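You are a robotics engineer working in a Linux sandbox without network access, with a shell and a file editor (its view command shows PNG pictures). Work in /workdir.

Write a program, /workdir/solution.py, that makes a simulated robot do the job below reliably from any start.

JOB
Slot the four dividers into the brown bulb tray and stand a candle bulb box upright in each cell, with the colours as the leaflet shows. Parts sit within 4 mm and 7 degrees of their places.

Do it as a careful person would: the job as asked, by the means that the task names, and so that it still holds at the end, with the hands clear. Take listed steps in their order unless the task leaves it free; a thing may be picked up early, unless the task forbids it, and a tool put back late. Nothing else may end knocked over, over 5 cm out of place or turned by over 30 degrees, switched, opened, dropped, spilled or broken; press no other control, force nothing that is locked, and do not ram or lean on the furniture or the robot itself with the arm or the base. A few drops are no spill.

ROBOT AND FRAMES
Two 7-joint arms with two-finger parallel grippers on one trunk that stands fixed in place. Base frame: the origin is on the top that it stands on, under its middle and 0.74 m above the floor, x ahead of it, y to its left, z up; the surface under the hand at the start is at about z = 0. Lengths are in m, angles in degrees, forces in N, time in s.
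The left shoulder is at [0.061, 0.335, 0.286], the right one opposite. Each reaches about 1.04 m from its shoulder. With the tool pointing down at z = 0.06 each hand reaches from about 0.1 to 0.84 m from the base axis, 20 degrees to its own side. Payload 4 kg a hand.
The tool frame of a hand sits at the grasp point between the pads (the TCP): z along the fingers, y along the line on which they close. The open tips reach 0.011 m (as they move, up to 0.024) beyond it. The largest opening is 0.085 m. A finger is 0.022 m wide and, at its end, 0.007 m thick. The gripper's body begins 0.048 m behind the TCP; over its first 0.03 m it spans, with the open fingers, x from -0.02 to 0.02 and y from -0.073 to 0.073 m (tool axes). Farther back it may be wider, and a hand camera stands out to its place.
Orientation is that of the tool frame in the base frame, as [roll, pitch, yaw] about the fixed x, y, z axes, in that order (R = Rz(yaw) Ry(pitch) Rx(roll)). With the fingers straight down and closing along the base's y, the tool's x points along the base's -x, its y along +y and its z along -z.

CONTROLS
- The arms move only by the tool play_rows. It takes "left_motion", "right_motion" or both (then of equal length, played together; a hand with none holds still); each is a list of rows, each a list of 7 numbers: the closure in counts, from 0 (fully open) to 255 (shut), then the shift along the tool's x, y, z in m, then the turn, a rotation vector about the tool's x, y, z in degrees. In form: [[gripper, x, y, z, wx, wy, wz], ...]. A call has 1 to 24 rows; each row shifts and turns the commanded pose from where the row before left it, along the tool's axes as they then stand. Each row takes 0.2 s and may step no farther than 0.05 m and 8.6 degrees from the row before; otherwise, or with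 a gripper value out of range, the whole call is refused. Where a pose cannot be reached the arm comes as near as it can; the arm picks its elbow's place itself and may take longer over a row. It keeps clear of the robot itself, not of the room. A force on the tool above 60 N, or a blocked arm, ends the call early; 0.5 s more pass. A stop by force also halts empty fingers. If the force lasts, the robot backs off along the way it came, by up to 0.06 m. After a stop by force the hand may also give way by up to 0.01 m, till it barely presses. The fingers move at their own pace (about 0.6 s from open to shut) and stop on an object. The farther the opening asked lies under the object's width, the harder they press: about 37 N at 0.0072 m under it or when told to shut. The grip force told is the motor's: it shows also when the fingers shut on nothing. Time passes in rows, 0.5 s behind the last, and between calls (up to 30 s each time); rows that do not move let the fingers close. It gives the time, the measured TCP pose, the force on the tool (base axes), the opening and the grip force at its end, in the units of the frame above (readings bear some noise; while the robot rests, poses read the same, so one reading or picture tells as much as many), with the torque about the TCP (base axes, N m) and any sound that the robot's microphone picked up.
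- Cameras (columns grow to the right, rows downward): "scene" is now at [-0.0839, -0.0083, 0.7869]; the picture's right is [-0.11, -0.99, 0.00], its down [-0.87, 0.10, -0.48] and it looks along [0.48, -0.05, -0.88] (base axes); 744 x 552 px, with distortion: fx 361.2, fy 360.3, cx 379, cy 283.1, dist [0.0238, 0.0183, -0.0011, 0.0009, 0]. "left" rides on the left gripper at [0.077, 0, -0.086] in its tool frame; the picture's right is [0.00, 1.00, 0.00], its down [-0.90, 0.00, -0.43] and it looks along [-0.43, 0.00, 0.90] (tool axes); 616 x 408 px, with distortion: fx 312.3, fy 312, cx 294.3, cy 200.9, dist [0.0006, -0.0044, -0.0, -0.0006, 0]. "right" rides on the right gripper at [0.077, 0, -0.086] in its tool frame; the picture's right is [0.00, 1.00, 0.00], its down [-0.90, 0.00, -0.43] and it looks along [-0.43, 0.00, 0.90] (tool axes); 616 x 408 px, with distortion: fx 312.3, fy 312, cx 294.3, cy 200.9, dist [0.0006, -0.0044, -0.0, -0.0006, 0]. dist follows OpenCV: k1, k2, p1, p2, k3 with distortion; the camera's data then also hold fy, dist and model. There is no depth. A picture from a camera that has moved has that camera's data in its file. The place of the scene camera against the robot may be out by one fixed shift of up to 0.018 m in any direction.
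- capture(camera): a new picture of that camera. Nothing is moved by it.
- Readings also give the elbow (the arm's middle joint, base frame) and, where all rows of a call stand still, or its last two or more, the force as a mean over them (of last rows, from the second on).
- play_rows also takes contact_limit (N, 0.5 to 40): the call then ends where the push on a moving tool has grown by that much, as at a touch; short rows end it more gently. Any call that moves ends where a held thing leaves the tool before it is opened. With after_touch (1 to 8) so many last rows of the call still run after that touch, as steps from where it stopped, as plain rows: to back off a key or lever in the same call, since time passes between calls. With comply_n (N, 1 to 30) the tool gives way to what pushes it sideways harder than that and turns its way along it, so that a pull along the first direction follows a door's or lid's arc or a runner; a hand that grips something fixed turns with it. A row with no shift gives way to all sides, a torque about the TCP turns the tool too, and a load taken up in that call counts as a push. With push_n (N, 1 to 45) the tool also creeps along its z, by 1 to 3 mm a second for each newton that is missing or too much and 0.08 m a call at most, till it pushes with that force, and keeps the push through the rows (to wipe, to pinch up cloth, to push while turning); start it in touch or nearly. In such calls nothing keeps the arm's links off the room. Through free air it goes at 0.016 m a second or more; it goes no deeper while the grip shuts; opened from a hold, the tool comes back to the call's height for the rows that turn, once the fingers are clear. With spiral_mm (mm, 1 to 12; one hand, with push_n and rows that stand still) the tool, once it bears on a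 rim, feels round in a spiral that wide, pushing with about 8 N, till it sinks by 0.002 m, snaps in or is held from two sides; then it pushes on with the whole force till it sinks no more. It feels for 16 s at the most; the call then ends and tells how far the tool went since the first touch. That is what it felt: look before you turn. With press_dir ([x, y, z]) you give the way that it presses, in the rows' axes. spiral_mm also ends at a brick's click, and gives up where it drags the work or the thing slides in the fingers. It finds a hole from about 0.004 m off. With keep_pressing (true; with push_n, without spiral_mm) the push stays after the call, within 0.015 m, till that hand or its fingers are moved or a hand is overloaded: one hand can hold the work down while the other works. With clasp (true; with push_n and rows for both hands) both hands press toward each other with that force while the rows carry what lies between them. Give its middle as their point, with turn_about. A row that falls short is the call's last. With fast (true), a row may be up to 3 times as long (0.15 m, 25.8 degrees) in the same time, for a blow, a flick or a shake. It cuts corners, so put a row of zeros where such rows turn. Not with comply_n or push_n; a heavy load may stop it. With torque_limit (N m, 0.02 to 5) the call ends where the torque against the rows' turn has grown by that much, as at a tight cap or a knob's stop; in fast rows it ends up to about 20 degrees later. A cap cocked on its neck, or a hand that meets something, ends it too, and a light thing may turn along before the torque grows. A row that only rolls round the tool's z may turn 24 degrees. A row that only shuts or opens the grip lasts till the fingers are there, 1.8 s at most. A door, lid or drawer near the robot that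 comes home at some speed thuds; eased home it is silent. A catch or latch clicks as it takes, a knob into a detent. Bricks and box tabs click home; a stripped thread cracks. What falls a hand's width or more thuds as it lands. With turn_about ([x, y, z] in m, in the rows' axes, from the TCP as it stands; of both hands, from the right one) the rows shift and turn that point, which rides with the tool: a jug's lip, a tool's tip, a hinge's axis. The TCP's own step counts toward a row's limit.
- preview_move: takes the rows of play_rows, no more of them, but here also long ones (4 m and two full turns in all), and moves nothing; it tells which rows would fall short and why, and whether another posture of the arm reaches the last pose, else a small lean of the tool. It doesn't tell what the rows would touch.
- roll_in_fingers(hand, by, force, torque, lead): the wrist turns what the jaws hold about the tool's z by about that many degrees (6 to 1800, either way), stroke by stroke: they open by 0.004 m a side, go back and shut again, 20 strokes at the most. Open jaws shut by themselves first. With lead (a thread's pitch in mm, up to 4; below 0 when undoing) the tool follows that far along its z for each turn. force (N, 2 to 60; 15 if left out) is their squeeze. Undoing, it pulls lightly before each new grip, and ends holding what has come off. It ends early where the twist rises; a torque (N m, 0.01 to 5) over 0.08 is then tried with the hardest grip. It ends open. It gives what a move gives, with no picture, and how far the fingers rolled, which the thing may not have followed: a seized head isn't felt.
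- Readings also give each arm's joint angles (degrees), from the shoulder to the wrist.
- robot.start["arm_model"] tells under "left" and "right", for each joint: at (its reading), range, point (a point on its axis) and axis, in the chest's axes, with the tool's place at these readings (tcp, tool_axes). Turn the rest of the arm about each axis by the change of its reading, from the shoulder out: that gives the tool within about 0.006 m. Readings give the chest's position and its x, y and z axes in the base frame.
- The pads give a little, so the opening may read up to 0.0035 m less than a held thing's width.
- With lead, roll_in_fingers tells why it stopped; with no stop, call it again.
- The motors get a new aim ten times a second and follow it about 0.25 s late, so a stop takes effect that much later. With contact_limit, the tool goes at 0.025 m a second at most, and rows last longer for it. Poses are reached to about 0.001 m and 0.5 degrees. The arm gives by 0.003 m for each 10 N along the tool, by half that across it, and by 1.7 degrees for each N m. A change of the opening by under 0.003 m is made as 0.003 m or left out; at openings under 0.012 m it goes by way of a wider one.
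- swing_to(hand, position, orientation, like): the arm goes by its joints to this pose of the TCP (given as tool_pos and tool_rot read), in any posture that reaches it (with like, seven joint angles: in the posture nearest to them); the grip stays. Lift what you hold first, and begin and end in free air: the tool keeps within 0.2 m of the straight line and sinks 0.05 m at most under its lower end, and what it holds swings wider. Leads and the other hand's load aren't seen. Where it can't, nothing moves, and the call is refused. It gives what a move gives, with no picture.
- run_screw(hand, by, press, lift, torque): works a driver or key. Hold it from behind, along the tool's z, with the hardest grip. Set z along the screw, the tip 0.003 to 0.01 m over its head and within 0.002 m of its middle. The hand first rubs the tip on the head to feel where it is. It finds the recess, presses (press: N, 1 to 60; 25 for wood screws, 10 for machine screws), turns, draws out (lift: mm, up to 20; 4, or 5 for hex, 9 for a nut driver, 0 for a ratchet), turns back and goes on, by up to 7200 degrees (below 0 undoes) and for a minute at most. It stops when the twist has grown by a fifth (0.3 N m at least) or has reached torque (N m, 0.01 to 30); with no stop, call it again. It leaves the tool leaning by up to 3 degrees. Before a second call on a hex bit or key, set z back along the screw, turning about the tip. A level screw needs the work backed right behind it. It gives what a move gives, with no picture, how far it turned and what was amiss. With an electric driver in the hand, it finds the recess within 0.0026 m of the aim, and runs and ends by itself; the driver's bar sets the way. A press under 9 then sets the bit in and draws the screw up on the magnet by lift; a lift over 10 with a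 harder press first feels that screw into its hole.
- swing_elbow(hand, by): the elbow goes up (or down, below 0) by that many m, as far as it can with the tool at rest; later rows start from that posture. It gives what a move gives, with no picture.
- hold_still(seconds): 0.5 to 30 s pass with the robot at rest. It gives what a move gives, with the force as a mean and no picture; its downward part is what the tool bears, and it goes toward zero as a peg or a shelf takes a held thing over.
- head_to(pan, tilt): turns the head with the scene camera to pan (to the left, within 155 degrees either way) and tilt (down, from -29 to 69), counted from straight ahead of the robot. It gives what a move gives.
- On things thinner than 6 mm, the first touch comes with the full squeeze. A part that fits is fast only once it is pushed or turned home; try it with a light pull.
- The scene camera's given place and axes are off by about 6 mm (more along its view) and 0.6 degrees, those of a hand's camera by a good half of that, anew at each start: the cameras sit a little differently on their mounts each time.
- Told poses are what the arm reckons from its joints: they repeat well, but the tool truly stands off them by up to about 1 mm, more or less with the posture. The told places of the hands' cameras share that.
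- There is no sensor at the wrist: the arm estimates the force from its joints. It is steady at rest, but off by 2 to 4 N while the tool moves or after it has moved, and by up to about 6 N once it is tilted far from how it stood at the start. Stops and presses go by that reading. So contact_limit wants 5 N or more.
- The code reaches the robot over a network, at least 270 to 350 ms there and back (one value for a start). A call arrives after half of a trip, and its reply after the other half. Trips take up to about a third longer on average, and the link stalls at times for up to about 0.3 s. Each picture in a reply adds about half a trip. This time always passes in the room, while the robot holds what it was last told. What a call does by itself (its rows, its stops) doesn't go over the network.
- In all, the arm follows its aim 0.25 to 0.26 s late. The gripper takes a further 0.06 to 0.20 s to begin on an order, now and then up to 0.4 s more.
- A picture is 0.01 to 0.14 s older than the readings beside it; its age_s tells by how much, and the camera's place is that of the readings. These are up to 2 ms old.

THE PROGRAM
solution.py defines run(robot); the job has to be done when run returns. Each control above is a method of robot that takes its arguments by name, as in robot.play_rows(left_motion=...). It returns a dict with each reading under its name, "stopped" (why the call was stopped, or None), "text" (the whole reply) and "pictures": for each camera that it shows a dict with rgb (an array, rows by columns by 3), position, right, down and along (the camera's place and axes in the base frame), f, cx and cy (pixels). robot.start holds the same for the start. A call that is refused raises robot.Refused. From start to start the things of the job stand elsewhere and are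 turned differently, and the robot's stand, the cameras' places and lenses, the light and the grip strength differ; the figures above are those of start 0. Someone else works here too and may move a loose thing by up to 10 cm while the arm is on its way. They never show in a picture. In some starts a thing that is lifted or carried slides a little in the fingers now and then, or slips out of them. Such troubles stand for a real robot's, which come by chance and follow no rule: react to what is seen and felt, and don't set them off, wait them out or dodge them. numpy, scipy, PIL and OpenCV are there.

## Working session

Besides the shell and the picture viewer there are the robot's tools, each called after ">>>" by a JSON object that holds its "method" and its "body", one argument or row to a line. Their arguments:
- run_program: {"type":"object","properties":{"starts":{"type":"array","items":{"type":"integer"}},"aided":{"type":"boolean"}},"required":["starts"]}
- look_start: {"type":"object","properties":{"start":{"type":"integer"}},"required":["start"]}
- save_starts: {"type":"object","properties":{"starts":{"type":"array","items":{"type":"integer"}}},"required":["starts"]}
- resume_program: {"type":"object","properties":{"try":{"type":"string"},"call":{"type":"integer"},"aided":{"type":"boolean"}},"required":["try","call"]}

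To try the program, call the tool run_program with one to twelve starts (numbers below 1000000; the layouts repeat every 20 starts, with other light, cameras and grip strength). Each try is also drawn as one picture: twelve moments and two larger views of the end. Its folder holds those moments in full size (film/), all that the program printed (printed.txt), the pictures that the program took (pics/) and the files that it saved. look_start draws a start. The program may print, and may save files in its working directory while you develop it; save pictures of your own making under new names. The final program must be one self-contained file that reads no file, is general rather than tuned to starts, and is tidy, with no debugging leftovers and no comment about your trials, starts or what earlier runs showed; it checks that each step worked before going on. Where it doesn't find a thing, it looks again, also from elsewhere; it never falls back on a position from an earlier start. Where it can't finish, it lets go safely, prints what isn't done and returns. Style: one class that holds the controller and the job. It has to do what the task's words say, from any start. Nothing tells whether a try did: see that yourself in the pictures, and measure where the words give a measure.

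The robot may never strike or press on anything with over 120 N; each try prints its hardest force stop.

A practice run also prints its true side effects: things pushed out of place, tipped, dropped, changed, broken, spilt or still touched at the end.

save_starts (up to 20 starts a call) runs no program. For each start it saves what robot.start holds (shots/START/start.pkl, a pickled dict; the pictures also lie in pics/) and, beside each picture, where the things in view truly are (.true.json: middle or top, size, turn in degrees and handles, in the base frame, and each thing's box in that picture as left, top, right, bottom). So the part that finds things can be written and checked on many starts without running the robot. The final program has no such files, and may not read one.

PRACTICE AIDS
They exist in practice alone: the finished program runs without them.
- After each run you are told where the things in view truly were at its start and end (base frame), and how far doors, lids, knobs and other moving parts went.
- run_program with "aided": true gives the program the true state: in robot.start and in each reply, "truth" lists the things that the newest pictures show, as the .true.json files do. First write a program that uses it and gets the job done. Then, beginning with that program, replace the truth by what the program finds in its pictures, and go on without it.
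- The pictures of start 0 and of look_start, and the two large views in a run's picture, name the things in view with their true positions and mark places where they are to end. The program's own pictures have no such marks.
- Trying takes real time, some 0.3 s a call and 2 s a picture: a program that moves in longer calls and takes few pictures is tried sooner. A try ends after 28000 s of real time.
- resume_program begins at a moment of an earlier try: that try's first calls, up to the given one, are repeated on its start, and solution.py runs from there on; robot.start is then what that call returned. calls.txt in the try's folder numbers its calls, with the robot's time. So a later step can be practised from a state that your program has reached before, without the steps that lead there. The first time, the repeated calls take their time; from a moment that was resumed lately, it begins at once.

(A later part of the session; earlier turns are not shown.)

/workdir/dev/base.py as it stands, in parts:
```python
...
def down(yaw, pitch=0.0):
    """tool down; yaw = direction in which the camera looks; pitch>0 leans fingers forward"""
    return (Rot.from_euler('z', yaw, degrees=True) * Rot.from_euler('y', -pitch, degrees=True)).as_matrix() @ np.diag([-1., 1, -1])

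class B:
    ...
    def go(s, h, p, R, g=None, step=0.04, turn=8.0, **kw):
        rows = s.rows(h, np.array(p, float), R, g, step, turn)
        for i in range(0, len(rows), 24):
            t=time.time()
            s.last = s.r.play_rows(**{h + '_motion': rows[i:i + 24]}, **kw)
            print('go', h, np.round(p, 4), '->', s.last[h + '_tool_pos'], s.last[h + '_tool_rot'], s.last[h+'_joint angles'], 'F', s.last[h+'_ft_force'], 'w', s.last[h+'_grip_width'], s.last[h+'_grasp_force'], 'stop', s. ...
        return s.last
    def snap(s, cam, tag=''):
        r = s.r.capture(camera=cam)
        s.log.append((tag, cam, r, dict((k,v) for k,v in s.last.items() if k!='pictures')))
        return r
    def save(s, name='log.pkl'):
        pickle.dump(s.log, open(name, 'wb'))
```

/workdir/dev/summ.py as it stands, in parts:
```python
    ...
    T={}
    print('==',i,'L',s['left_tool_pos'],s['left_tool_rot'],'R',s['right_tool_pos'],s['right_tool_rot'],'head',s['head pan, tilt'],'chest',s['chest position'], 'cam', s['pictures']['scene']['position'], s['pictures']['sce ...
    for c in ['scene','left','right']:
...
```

View /workdir/v/a.png

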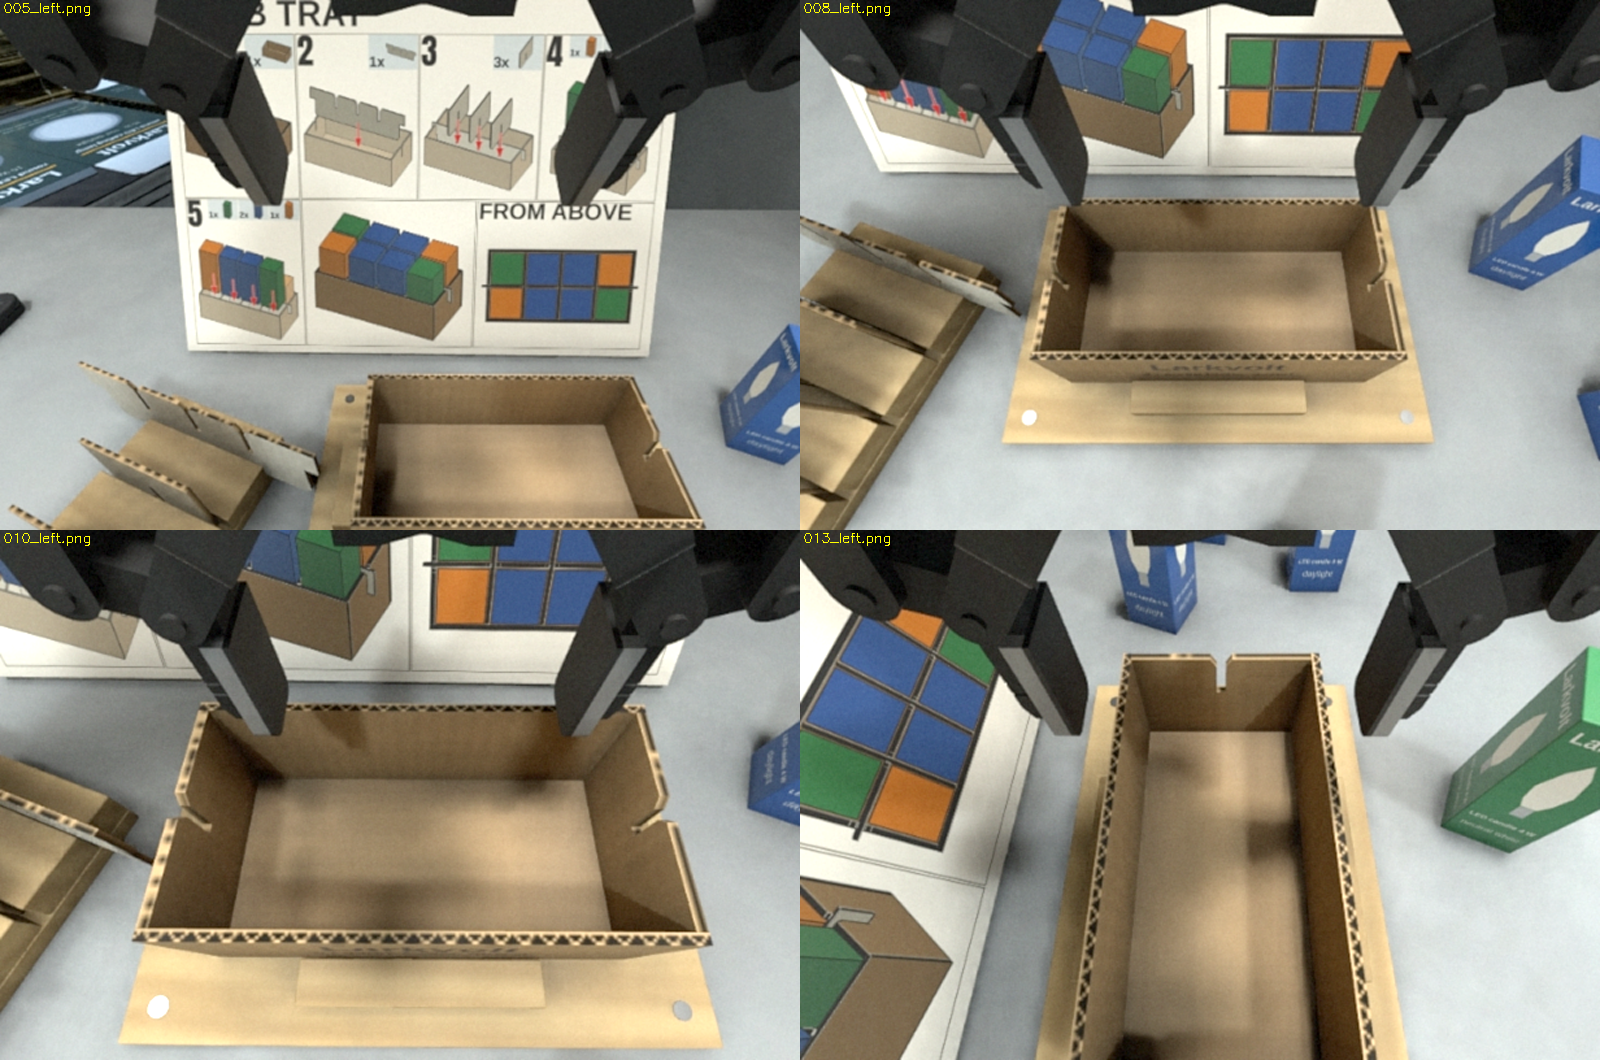

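View /workdir/v/b.png

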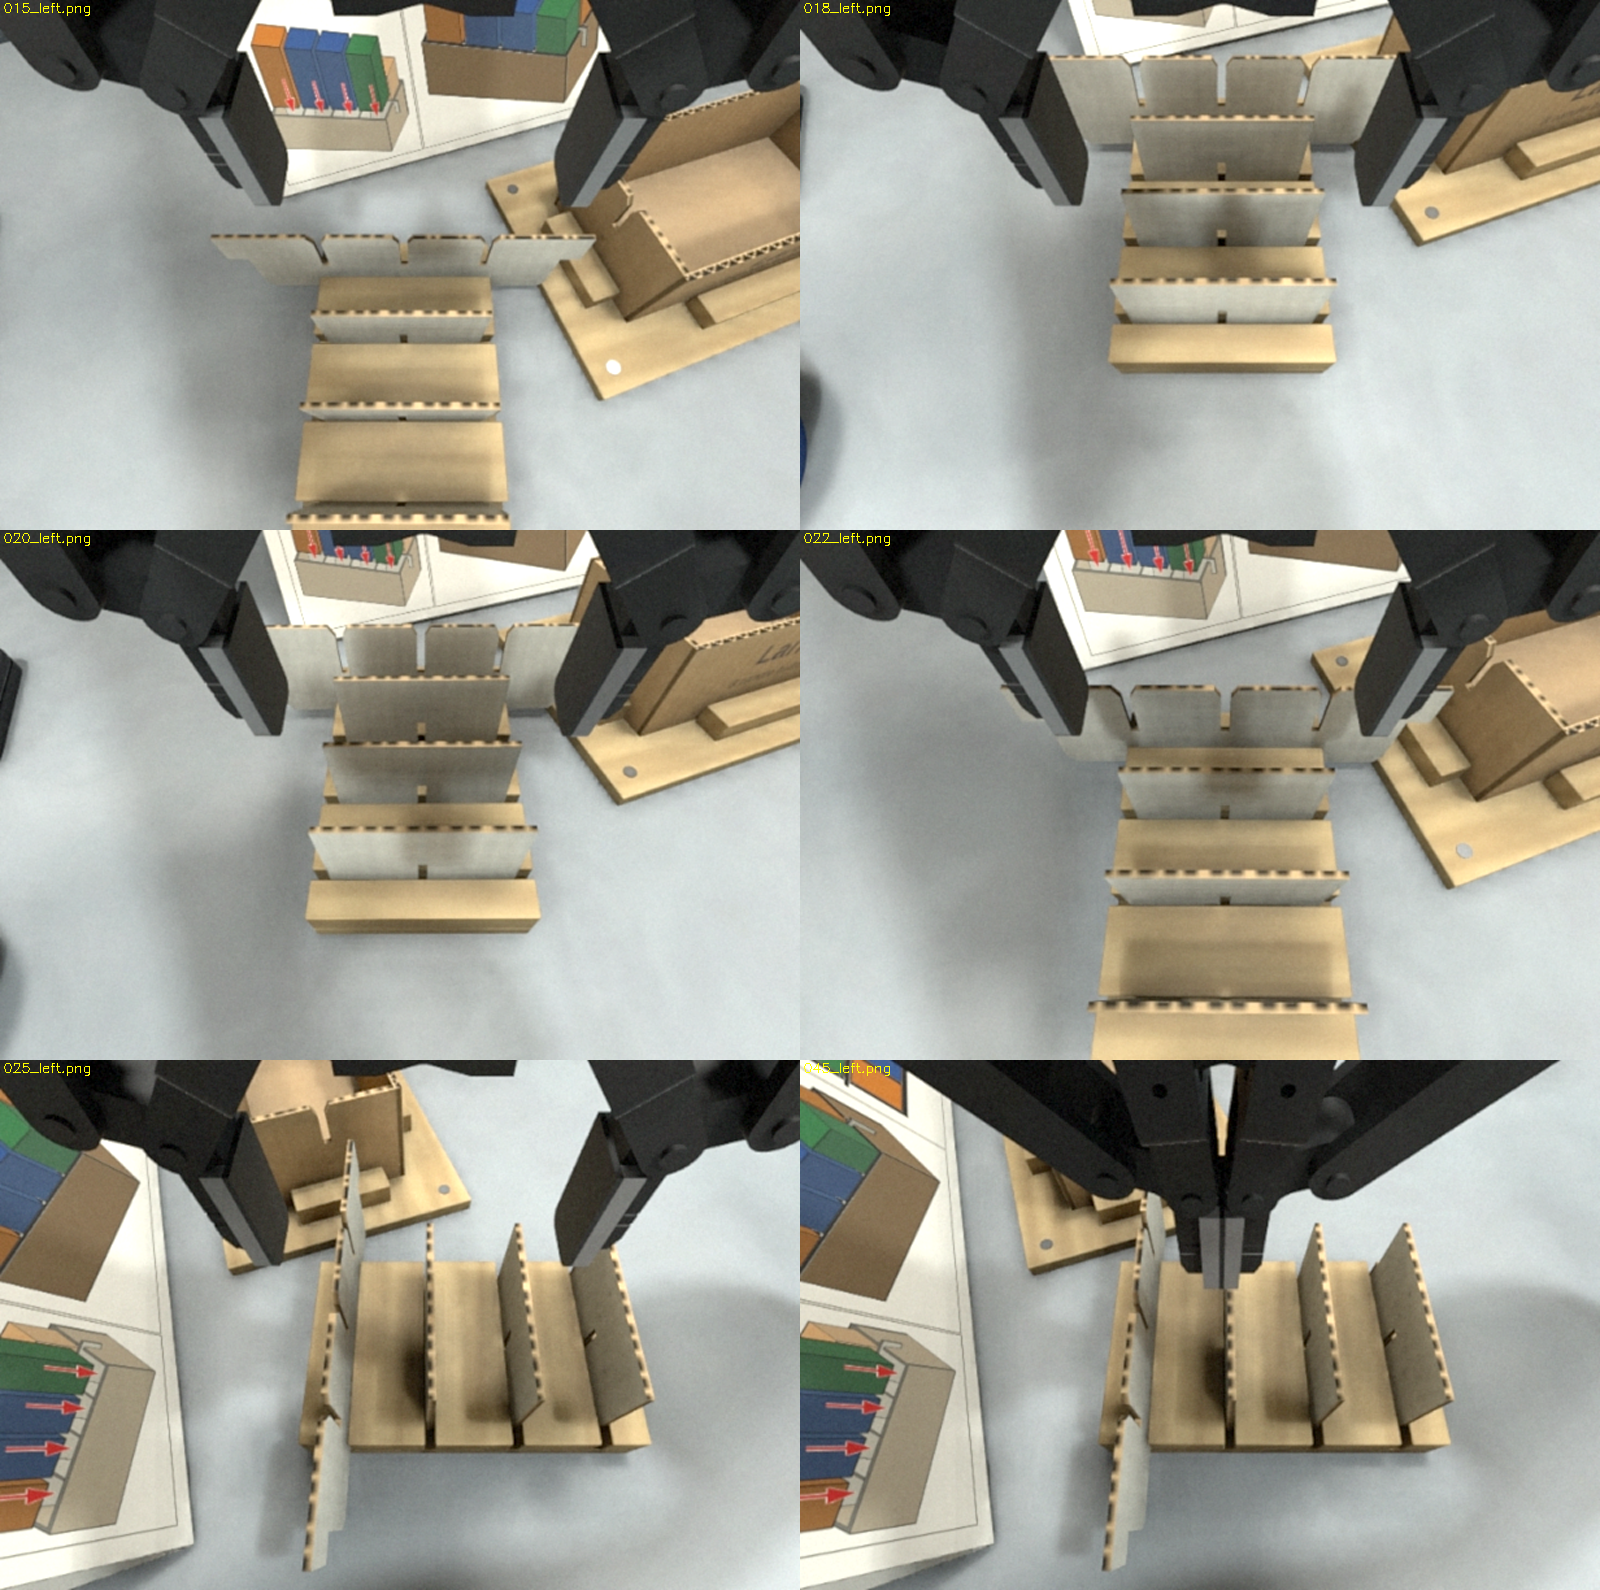

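```bash
cd /workdir; cat > dev/cam.py <<'E'
import numpy as np, cv2, json, pickle
from scipy.spatial.transform import Rotation as Rot
class Cam:
    def __init__(s,p):
        s.p=np.array(p['position'],float); R=np.array([p['right'],p['down'],p['along']],float).T
        u,_,vt=np.linalg.svd(R); s.R=u@vt
        s.K=np.array([[p['f'],0,p['cx']],[0,p.get('fy',p['f']),p['cy']],[0,0,1.]]); s.d=np.array(p.get('dist',[0]*5),float); s.rgb=p.get('rgb')
    def proj(s,X):
        X=np.asarray(X,float); c=(X.reshape(-1,3)-s.p)@s.R
        return cv2.projectPoints(c,np.zeros(3),np.zeros(3),s.K,s.d)[0].reshape(X.shape[:-1]+(2,))
    def ray(s,uv):
        n=cv2.undistortPoints(np.array(uv,float).reshape(-1,1,2),s.K,s.d).reshape(-1,2)
        return np.c_[n,np.ones(len(n))]@s.R.T
    def onz(s,uv,z):
        r=s.ray(uv); return s.p+r*((z-s.p[2])/r[:,2:3])
    def warp(s,o,a,b,w,h,res,interp=cv2.INTER_CUBIC):
        u,v=np.meshgrid(np.arange(0,w,res),np.arange(0,h,res))
        X=np.array(o)+u[...,None]*np.array(a)+v[...,None]*np.array(b)
        m=s.proj(X).astype(np.float32); return cv2.remap(s.rgb,m[...,0],m[...,1],interp)
def load(f):
    p=json.load(open(f.replace('.png','.json'))); p['rgb']=cv2.imread(f)[...,::-1].copy(); return Cam(p)
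E
cat > dev/t1.py <<'E'
import sys; sys.path.insert(0,'dev')
from cam import *
for i,pts,fl in [(0,[(680,445),(545,155),(10,532)],[(540,462),(580,550)]),(8,[(603,459),(505,207),(5,505)],[(495,465),(503,550)]),(13,[(1452-744,341),(1270-744,121),(800-744,550)],[(1312-744,400),(1400-744,550)]),(10,[(607,985-552),(573,701-552),(5,908-552)],[(497,975-552),(495,1100-552)]),(3,[(1400-744,945-552),(1247-744,728-552),(850-744,1100-552)],[(1278-744,990-552),(1345-744,1100-552)])]:
    c=load(f'shots/{i}/pics/000_scene.png'); print(i,np.round(c.onz(pts,0),3).tolist(),np.round(c.onz(fl,-0.74),3).tolist())
P='runs/002_start0/pics/'
c=load(P+'018_left.png'); a=np.array([np.cos(np.radians(-110)),np.sin(np.radians(-110)),0]); n=np.array([a[1],-a[0],0])
o=np.array([0.363,0.2,0.08])+n*0.0015
ims=[load(P+f).warp(o-a*0.11,a,[0,0,-1],0.22,0.08,0.0002) for f in ['018_left.png','015_left.png','005_left.png']]
c=load(P+'013_left.png'); ims.append(c.warp([0.34+0.11,-0.005-0.0865,0.08],[-1,0,0],[0,0,-1],0.22,0.08,0.0002))
im=np.vstack(ims)[...,::-1]; im=np.clip(im*1.7,0,255).astype(np.uint8)
for k in range(0,im.shape[1],50): im[::4,k]=(0,0,255)
for k in range(0,im.shape[0],50): im[k,::4]=(0,0,255)
cv2.imwrite('v/a.png',im)
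E
python3 dev/t1.py
```

```text
0 [[-0.078, -0.596, 0.0], [0.729, -0.604, 0.0], [-0.075, 0.631, 0.0]] [[-0.084, -0.615, -0.74], [-0.347, -0.657, -0.74]]
8 [[-0.087, -0.515, 0.0], [0.731, -0.525, 0.0], [-0.087, 0.761, 0.0]] [[-0.107, -0.517, -0.74], [-0.373, -0.469, -0.74]]
13 [[-0.076, -0.81, 0.0], [0.716, -0.831, 0.0], [0.016, 0.524, 0.0]] [[-0.081, -0.847, -0.74], [-0.579, -0.828, -0.74]]
10 [[-0.081, -0.489, 0.0], [0.72, -0.489, 0.0], [-0.084, 0.874, 0.0]] [[-0.094, -0.508, -0.74], [-0.526, -0.489, -0.74]]
3 [[-0.082, -0.69, 0.0], [0.693, -0.712, 0.0], [-0.023, 0.484, 0.0]] [[-0.104, -0.701, -0.74], [-0.474, -0.735, -0.74]]
```

View /workdir/v/a.png

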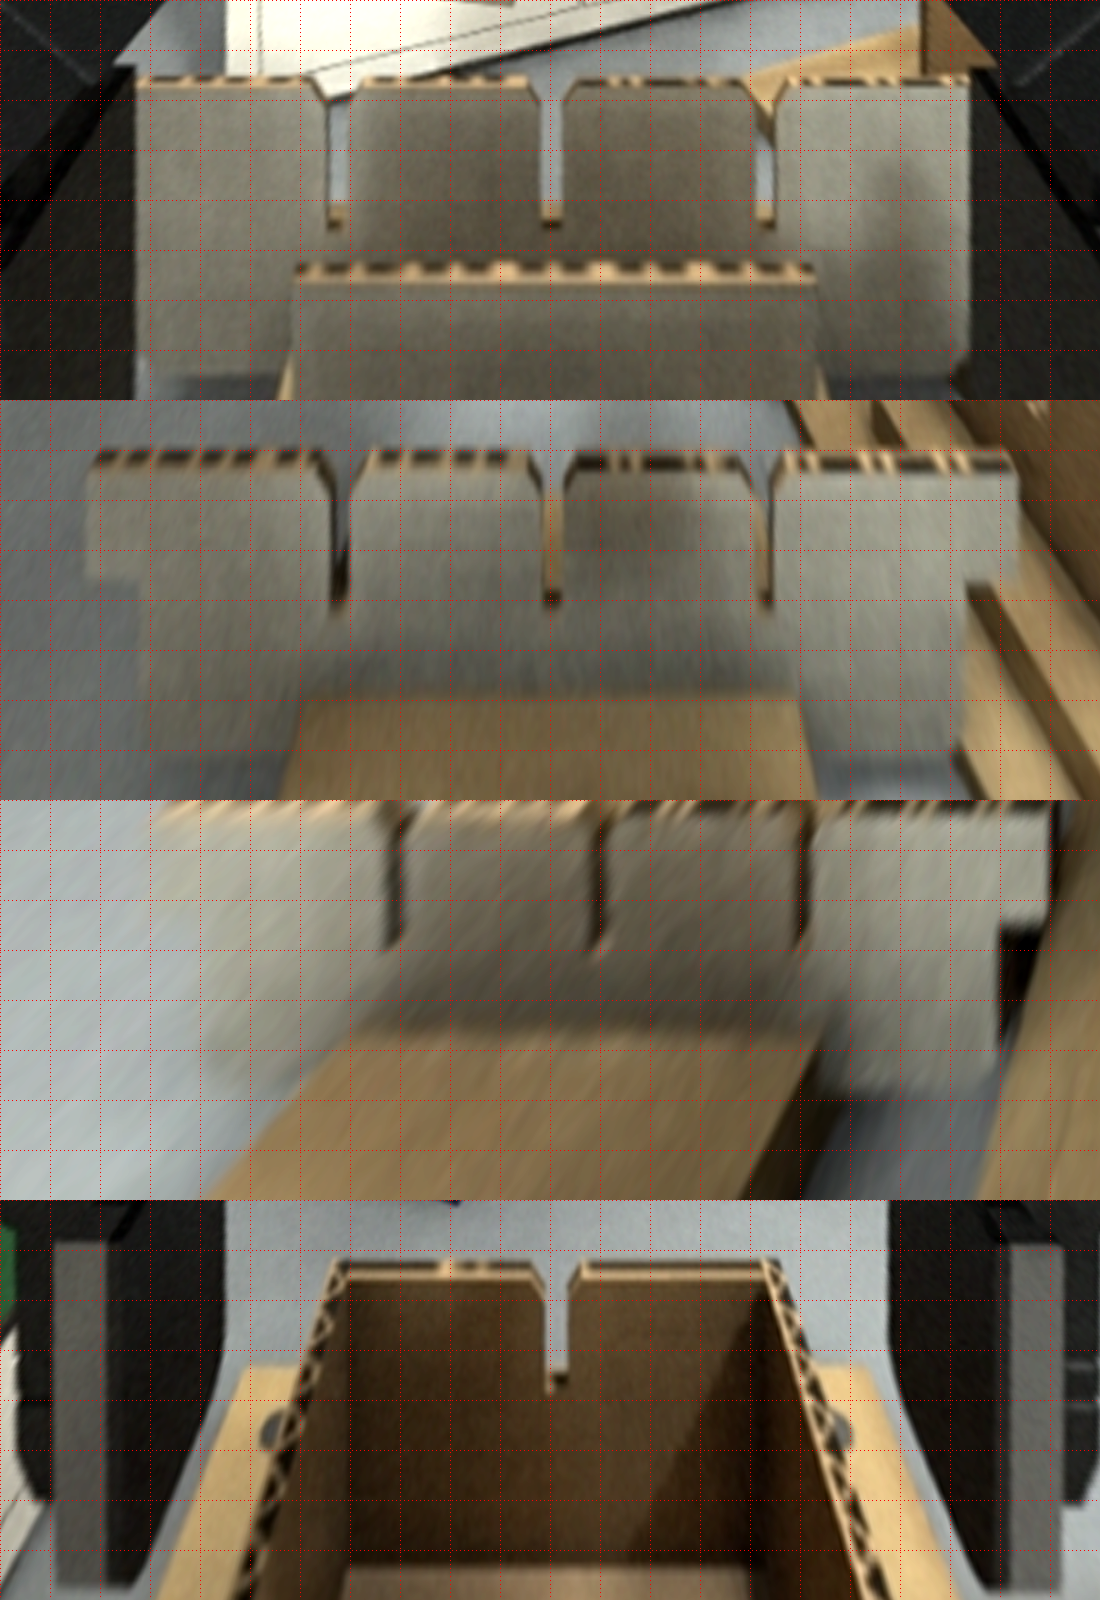

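```bash
cd /workdir; cat > dev/kin.py <<'E'
import numpy as np
from scipy.spatial.transform import Rotation as Rot
def rodr(a, t):
    x,y,z=a; K=np.array([[0,-z,y],[z,0,-x],[-y,x,0]]); return np.eye(3)+np.sin(t)*K+(1-np.cos(t))*K@K
class Arm:
    def __init__(s, start, h):
        m=start['arm_model'][h]; c=np.array(start['chest position']); A=np.array(start['chest axes']).T
        s.q0=np.radians(m['at']); s.lim=np.radians(m['range']); s.pt=np.array(m['point'])@A.T+c; s.ax=np.array(m['axis'])@A.T; s.ax/=np.linalg.norm(s.ax,axis=1)[:,None]
        s.tcp=A@np.array(m['tcp'])+c; s.R0=A@np.array(m['tool_axes']).T
        u,_,vt=np.linalg.svd(s.R0); s.R0=u@vt
    def fk(s,q):
        R=np.eye(3); t=np.zeros(3); P=[];X=[]
        for i in range(7):
            P.append(R@s.pt[i]+t); X.append(R@s.ax[i])
            Ri=rodr(s.ax[i],q[i]-s.q0[i]); t=t+R@(s.pt[i]-Ri@s.pt[i]); R=R@Ri
        return R@s.tcp+t,R@s.R0,np.array(P),np.array(X)
    def step(s,q,p,R,W=np.ones(7),it=5):
        for _ in range(it):
            p0,R0,P,X=s.fk(q); e=np.r_[p-p0,Rot.from_matrix(R@R0.T).as_rotvec()]
            J=np.vstack([np.cross(X,p0-P).T,X.T])*W
            q=np.clip(q+W*(J.T@np.linalg.solve(J@J.T+1e-5*np.eye(6),e)),s.lim[:,0],s.lim[:,1])
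        return q
E
cat > dev/t2.py <<'E'
import sys; sys.path.insert(0,'dev')
from cam import *; from kin import *
st=pickle.load(open('shots/0/start.pkl','rb')); L=pickle.load(open('runs/002_start0/log.pkl','rb'))
A=Arm(st,'left'); q=A.q0
for tag,cam,r,l in L[1:10]:
    p0,R0,_,_=A.fk(q); p=np.array(l['left_tool_pos']); R=Rot.from_euler('xyz',l['left_tool_rot'],degrees=True).as_matrix()
    w=Rot.from_matrix(R0.T@R).as_rotvec()
    for t in np.linspace(0,1,20): q=A.step(q,p0+t*(p-p0),R0@Rot.from_rotvec(t*w).as_matrix())
    qt=np.radians(l['left_joint angles']); print(np.degrees(q).round(1),np.degrees(qt).round(1),((A.fk(qt)[0]-p)*1000).round(1), (A.fk(qt)[2][3]-l['left_elbow']).round(4)); q=qt
c=L[2][2]['pictures']['left']; l=L[2][3]
for tag,cam,r,l in L[1:10]:
    c=Cam(r['pictures']['left']); p=np.array(l['left_tool_pos']); R=Rot.from_euler('xyz',l['left_tool_rot'],degrees=True).as_matrix()
    print((R.T@(c.p-p)).round(4), Rot.from_matrix(R.T@c.R).as_euler('xyz',degrees=True).round(2))
print(r.keys(), r['taken'])
for i in range(20):
    st=pickle.load(open(f'shots/{i}/start.pkl','rb'))
    for h in ['left','right']:
        c=Cam(st['pictures'][h]);p=np.array(st[h+'_tool_pos']); R=Rot.from_euler('xyz',st[h+'_tool_rot'],degrees=True).as_matrix()
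        if i<4: print((R.T@(c.p-p)).round(4), Rot.from_matrix(R.T@c.R).as_euler('xyz',degrees=True).round(2))
    print(i, st['left_joint angles'], st['right_joint angles'], st['right_elbow'])
E
python3 dev/t2.py
```

```text
[ 36.4   8.8 -30.4 115.5  35.6  51.8  92.4] [ 41.2   8.3 -24.9 115.7  34.5  51.2  93.5] [ 0.1 -0.   0.1] [-0.0004  0.0001 -0.0002]
[ 31.3  28.2 -28.4 100.8  15.8  55.1 114.5] [ 31.3  28.2 -28.4 100.7  15.8  55.1 114.3] [ 0.  -0.6  0.3] [-0.0002  0.0004  0.0001]
[ 30.8  35.5 -25.4 101.5  19.4  47.4 114.4] [ 30.6  35.5 -25.8 101.5  19.8  47.5 114. ] [-0.  -0.2  0.5] [-0.0005 -0.0001 -0.    ]
[ 17.   47.1 -59.2  99.   46.   61.4 175. ] [ 15.6  49.3 -63.1  99.   49.1  63.8 175.3] [-0.3  0.  -0.2] [ 0.0001 -0.0005 -0.0005]
[-21.4  25.2 -60.2 123.2  29.8  47.7 142.5] [-23.8  27.5 -64.7 123.2  33.3  49.4 138.6] [-0.5  0.4 -0. ] [-0.0005 -0.0002 -0.0004]
[-25.7  23.6 -62.7 139.3  37.8  35.4 132.8] [-25.7  23.7 -62.9 139.3  38.   35.6 132.5] [ 0.1  0.1 -0. ] [0.0001 0.0001 0.0004]
[-28.1  16.7 -63.2 144.9  41.3  26.  129.8] [-36.1  31.8 -84.2 144.8  59.7  41.4 105.3] [-0.5 -0.4 -0.1] [ 0.0006  0.0004 -0.0004]
[-28.2  42.9 -76.5 128.9  54.4  54.2 116.8] [-28.2  42.8 -76.4 128.9  54.3  54.2 116.9] [-0.   0.2  0. ] [ 0.     -0.0002 -0.0004]
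[ -23.4   79.7 -112.5  128.2   67.8  100.4  175. ] [ -18.8   87.6 -120.4  128.4   68.3  111.4  175.7] [-0.4 -0.2 -0.1] [ 0.      0.0002 -0.0002]
[ 0.0768  0.0011 -0.0856] [-2.549e+01  4.000e-02  8.996e+01]
[ 0.0763  0.0013 -0.0859] [-25.47  -0.17  89.73]
[ 0.0769  0.0008 -0.0861] [-2.553e+01  2.000e-02  8.987e+01]
[ 0.0777  0.     -0.0857] [-2.549e+01 -3.000e-02  8.999e+01]
[ 0.0766  0.0004 -0.0858] [-25.39   0.16  90.06]
[ 0.077   0.0006 -0.086 ] [-2.536e+01  4.000e-02  8.990e+01]
[ 0.0773  0.0006 -0.0857] [-2.541e+01  8.000e-02  8.987e+01]
[ 0.0772  0.0003 -0.0858] [-25.62   0.11  89.87]
[ 0.0769 -0.0004 -0.086 ] [-25.26  -0.1   89.84]
dict_keys(['stopped', 'text', 'taken', 'truth', 'pictures']) 
[ 0.0767  0.0009 -0.0858] [-2.542e+01  7.000e-02  8.987e+01]
[ 0.0772 -0.     -0.0861] [-2.544e+01  7.000e-02  8.993e+01]
0 [15.7, 9.2, -24.1, 87.9, 3.8, 83.7, 140.0] [-41.3, 36.3, -83.2, 88.8, 36.1, 86.9, 137.5] [0.236, -0.5002, 0.629]
[ 0.0772  0.0005 -0.0856] [-2.548e+01 -4.000e-02  9.000e+01]
[ 0.0771 -0.0002 -0.086 ] [-2.551e+01 -1.000e-02  9.007e+01]
1 [-11.4, 16.6, -45.1, 88.3, 11.9, 80.1, 145.3] [-4.8, 19.0, -42.3, 84.2, 12.8, 81.7, 142.2] [0.192, -0.348, 0.6853]
[ 0.0764 -0.0004 -0.0858] [-2.556e+01  2.000e-02  8.990e+01]
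[ 0.0768  0.0008 -0.0859] [-2.55e+01 -1.00e-02  8.99e+01]
2 [31.8, 27.1, -10.1, 59.8, 4.6, 93.5, 139.5] [35.8, 27.6, 73.2, 84.2, -26.4, 87.4, -143.4] [0.2282, -0.2209, 0.656]
[ 0.0769  0.0009 -0.0857] [-2.545e+01  2.000e-02  8.995e+01]
[ 0.0773 -0.0002 -0.086 ] [-2.549e+01  8.000e-02  8.990e+01]
3 [46.9, 37.0, 4.0, 42.1, -2.6, 100.8, 135.9] [-5.8, 4.5, 28.5, 111.0, -2.4, 65.0, -144.8] [0.0951, -0.3399, 0.705]
4 [-14.1, 12.1, -39.7, 96.2, 8.0, 74.6, 153.0] [13.2, 8.8, -26.3, 87.8, 3.9, 84.3, 140.2] [0.1209, -0.322, 0.7021]
5 [-2.3, 16.3, -34.1, 90.0, 9.3, 76.5, 147.1] [-36.0, 34.9, -80.7, 81.9, 34.4, 91.3, 138.2] [0.2439, -0.477, 0.6349]
6 [6.9, 21.5, -32.1, 83.1, 11.4, 78.6, 140.6] [-49.6, 38.5, -90.7, 93.3, 38.4, 87.9, 137.0] [0.2172, -0.5329, 0.619]
7 [-3.7, 15.3, -36.1, 82.2, 9.0, 85.5, 147.7] [-32.3, 32.9, -70.6, 86.8, 31.1, 82.3, 140.4] [0.244, -0.4578, 0.6421]
8 [-29.7, 20.9, 16.5, 76.1, -5.8, 83.8, -134.2] [49.5, 28.3, -2.1, 81.4, 1.1, 70.3, 128.3] [0.194, -0.1821, 0.6561]
9 [26.0, 11.5, -15.8, 82.4, 3.1, 86.5, 138.4] [114.2, -29.6, 68.9, 97.2, 27.5, 93.9, 133.8] [0.152, -0.5111, 0.655]
10 [4.0, 12.6, 25.5, 81.5, -5.4, 87.1, -158.7] [26.4, 23.9, -13.3, 65.9, 5.4, 90.8, 141.5] [0.214, -0.2601, 0.6711]
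11 [17.8, 8.7, -21.3, 88.5, 3.3, 83.4, 140.7] [-37.4, 33.6, -81.4, 80.1, 33.3, 93.5, 140.1] [0.234, -0.477, 0.6401]
12 [-35.4, 45.1, -75.3, 78.5, 43.2, 87.9, 143.9] [0.9, 21.2, -35.8, 91.2, 12.9, 71.8, 141.1] [0.2089, -0.334, 0.6799]
13 [30.9, 42.2, -11.9, 44.9, 8.0, 93.4, 140.7] [-20.8, 25.5, 21.1, 83.3, -9.2, 72.9, -137.3] [0.2291, -0.401, 0.6649]
14 [26.8, 30.3, 56.7, 80.6, -25.2, 82.4, -150.5] [15.0, 22.2, -24.2, 78.9, 9.0, 80.7, 140.9] [0.2131, -0.295, 0.676]
15 [11.0, 23.6, -28.4, 85.7, 11.5, 73.6, 139.4] [-41.1, 32.7, -76.6, 91.3, 32.1, 81.7, 141.7] [0.221, -0.484, 0.643]
16 [-18.3, 21.6, -39.9, 88.3, 14.2, 75.1, 156.7] [-4.4, 18.1, -40.9, 83.1, 11.8, 83.1, 143.5] [0.186, -0.3469, 0.6872]
17 [7.8, 38.0, -40.1, 64.8, 23.4, 84.8, 136.4] [-44.7, 37.9, -86.7, 91.6, 37.9, 86.6, 136.3] [0.232, -0.516, 0.622]
18 [4.6, 7.2, -15.0, 89.1, 1.9, 83.9, 160.4] [-2.1, 18.9, -39.5, 82.5, 11.9, 82.9, 142.5] [0.192, -0.3419, 0.6849]
19 [32.8, 28.6, 61.5, 88.6, -25.4, 78.0, -148.9] [21.2, 26.8, -20.6, 80.7, 9.5, 74.2, 137.6] [0.237, -0.2678, 0.6621]
```

```bash
cd /workdir; cat > dev/x2.py <<'E'

def run(robot):
    b = B(robot)
    rng=np.random.default_rng(1)
    def rest():
        b.last=robot.hold_still(seconds=0.6)
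    b.go('right', [0.40, -0.35, 0.33], down(0))
    for h,s in (('left',1),('right',1)):
        b.go(h, [0.33, 0.0, 0.25], down(0))
        for k,(dx,dy,z,yaw,pit) in enumerate([(0,0,.22,0,0),(0,0,.16,0,0),(.02,0,.12,0,0),(.02,.05,.14,0,0),(.02,-.05,.14,0,0),(0,0,.14,45,0),(0,0,.14,90,0),(0,.04,.14,90,0),(0,0,.2,90,0),(0,0,.16,135,0),(0,0,.16,180,0),(0,0,.16,90,20),(0,0,.16,0,20),(0.04,0,.16,0,-15)]):
            b.go(h,[0.34+dx,-0.005+dy,z],down(yaw,pit)); a=b.last; rest(); print('  rest',b.last[h+'_tool_pos'],b.last[h+'_tool_rot'])
            b.snap(h,'v')
        b.go(h,[0.34,-0.005,0.15],down(0)); rest()
        if h=='left':
            for row in [[0.001,0,0,0,0,0]]*3+[[-0.001,0,0,0,0,0]]*3+[[0,0.0003,0,0,0,0]]*4+[[0,-0.0003,0,0,0,0]]*4+[[0,0,0,0.3,0,0]]*3+[[0,0,0,0,0,0]]*3:
                b.last=robot.play_rows(left_motion=[[0]+row]); print(row,b.last[h+'_tool_pos'],b.last[h+'_tool_rot'])
            print(robot.preview_move(left_motion=[[0,0.2,0,0,0,0,0],[0,0,0,0,0,0,90]]))
            b.go(h,[0.34,0.0,0.3],down(0)); b.go(h,[0.4,0.35,0.3],down(0))
    b.go(h,[0.34,0.0,0.3],down(0))
    r=robot.swing_to(hand='right',position=[0.4,-0.3,0.3],orientation=[180,0,90],like=[0,20,0,90,0,70,-90]); print(r['text'])
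    r=robot.head_to(pan=-20,tilt=69); print(r['text'], list(r))
    b.snap('scene')
    b.save()
E
cat dev/base.py dev/x2.py > solution.py
```

```text
(no output)
```

>>> {"method": "run_program", "body": {
  "starts": [0],
  "aided": true
}}

```text
start 0: the program ran to its end; ended at 143 s after 118 calls; force stops 0; side effects: none; picture: runs/003_start0/film.png
truly, at the start (base frame, m): long divider middle [0.363, 0.2, 0.039], turned -110.0 degrees; short divider middle [0.251, 0.241, 0.039], turned -110.0 degrees; short divider middle [0.288, 0.227, 0.039], turned -110.0 degrees; short divider middle [0.326, 0.214, 0.039], turned -110.0 degrees; green candle bulb box middle [0.438, -0.342, 0.05], turned 166.0 degrees; blue candle bulb box middle [0.267, -0.37, 0.05], turned 9.0 degrees; blue candle bulb box middle [0.351, -0.308, 0.05], turned 167.0 degrees; orange candle bulb box middle [0.173, -0.401, 0.05], turned -64.0 degrees; orange candle bulb box middle [0.389, -0.446, 0.05], turned 60.0 degrees; blue candle bulb box middle [0.382, -0.208, 0.05], turned 157.0 degrees; blue candle bulb box middle [0.268, -0.248, 0.05], turned 179.0 degrees; green candle bulb box middle [0.192, -0.044, 0.05], turned 156.0 degrees; bulb tray leaflet middle [0.552, 0.051, 0.133], turned -91.0 degrees; brown bulb tray middle [0.34, -0.005, 0.04], turned -90.0 degrees; divider rack middle [0.307, 0.221, 0.013], turned -110.0 degrees
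truly, at the end (base frame, m): long divider middle [0.363, 0.2, 0.039], turned -110.0 degrees; short divider middle [0.251, 0.241, 0.039], turned -110.0 degrees; short divider middle [0.288, 0.227, 0.039], turned -110.0 degrees; short divider middle [0.326, 0.214, 0.039], turned -110.0 degrees; green candle bulb box middle [0.438, -0.342, 0.05], turned 166.0 degrees; blue candle bulb box middle [0.267, -0.37, 0.05], turned 9.0 degrees; blue candle bulb box middle [0.351, -0.308, 0.05], turned 167.0 degrees; orange candle bulb box middle [0.173, -0.401, 0.05], turned -64.0 degrees; orange candle bulb box middle [0.389, -0.446, 0.05], turned 60.0 degrees; blue candle bulb box middle [0.382, -0.208, 0.05], turned 157.0 degrees; blue candle bulb box middle [0.268, -0.248, 0.05], turned 179.0 degrees; green candle bulb box middle [0.192, -0.044, 0.05], turned 156.0 degrees; black thumb nut middle [0.357, 0.481, 0.008], turned -90.0 degrees; grip shell middle [0.465, 0.474, 0.009], turned 0.0 degrees; divider rack middle [0.307, 0.221, 0.013], turned -110.0 degrees; blue tape roll middle [0.262, 0.485, 0.024], turned -90.0 degrees
-> [0.339, 0.0019, 0.2999] [-179.9, 0.5, 179.7] [7.2, 52.3, -99.2, 85.0, 53.0, 100.5, 81.0] F [-0.7, 0.3, -0.7] w 0.0851 0.1 stop None [] clock 137.8 real 0.7
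clock: 141.2
left_tool_pos: [0.3994, 0.3488, 0.3019]
left_tool_rot: [179.6, 0.0, -179.9]
left_ft_force: [-1.1, -0.7, 0.0]
left_moment: [0.03, -0.16, -0.02]
left_grip_width: 0.0851
left_grasp_force: 0.0
left_joint angles: [-43.6, 9.2, -46.7, 100.7, 7.3, 73.2, 175.0]
left_elbow: [0.0999, 0.3779, 0.702]
right_tool_pos: [0.4032, -0.2717, 0.3024]
right_tool_rot: [179.6, -0.2, 97.8]
right_ft_force: [0.1, -0.7, 1.8]
right_moment: [-0.13, 0.13, -0.21]
right_grip_width: 0.0851
right_grasp_force: 0.0
right_joint angles: [-47.2, 41.7, -101.6, 99.3, 40.9, 90.2, 40.2]
right_elbow: [0.2371, -0.5411, 0.6041]
the right upper arm leant on something, up to 60 N
chest position: [-0.0001, 0.0, 0.2858]
chest axes: [[1.0, -0.0001, -0.0001], [0.0001, 1.0, -0.0001], [0.0001, 0.0001, 1.0]]
head pan, tilt: [-6.3, 61.4]
hardest press of base, trunk or arm so far: 48 N
stops so far: 1
stopped (right hand): the arm was blocked (upper arm on something outside); the commanded pose is now the measured one
clock: 142.7
left_tool_pos: [0.3992, 0.3493, 0.3019]
left_tool_rot: [179.6, 0.0, -179.8]
left_ft_force: [-1.1, -0.7, 0.0]
left_moment: [0.04, -0.16, -0.01]
left_grip_width: 0.0851
left_grasp_force: 0.1
left_joint angles: [-43.7, 9.1, -46.7, 100.7, 7.3, 73.2, 175.1]
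left_elbow: [0.0999, 0.3779, 0.702]
right_tool_pos: [0.4032, -0.2716, 0.3024]
right_tool_rot: [179.6, -0.1, 97.9]
right_ft_force: [0.1, -0.6, 1.8]
right_moment: [-0.14, 0.12, -0.21]
right_grip_width: 0.0851
right_grasp_force: 0.1
right_joint angles: [-47.2, 41.7, -101.6, 99.3, 40.9, 90.3, 40.2]
right_elbow: [0.2371, -0.5411, 0.6041]
the right upper arm leant on something, up to 8 N
chest position: [-0.0001, 0.0, 0.2858]
chest axes: [[1.0, 0.0, 0.0], [0.0, 1.0, 0.0], [0.0, 0.0, 1.0]]
head pan, tilt: [-20.1, 68.7]
hardest press of base, trunk or arm so far: 48 N
stops so far: 1 ['stopped', 'text', 'clock', 'left_tool_pos', 'left_tool_rot', 'left_ft_force', 'left_moment', 'left_grip_width', 'left_grasp_force', 'left_joint angles', 'left_elbow', 'right_tool_pos', 'right_tool_rot', 'right_ft_force', 'right_moment', 'right_grip_width', 'right_grasp_force', 'right_joint angles', 'right_elbow', 'the right upper arm leant on something, up to 8 N', 'chest position', 'chest axes', 'head pan, tilt', 'hardest press of base, trunk or arm so far', 'stops so far', 'truth', 'pictures']
```

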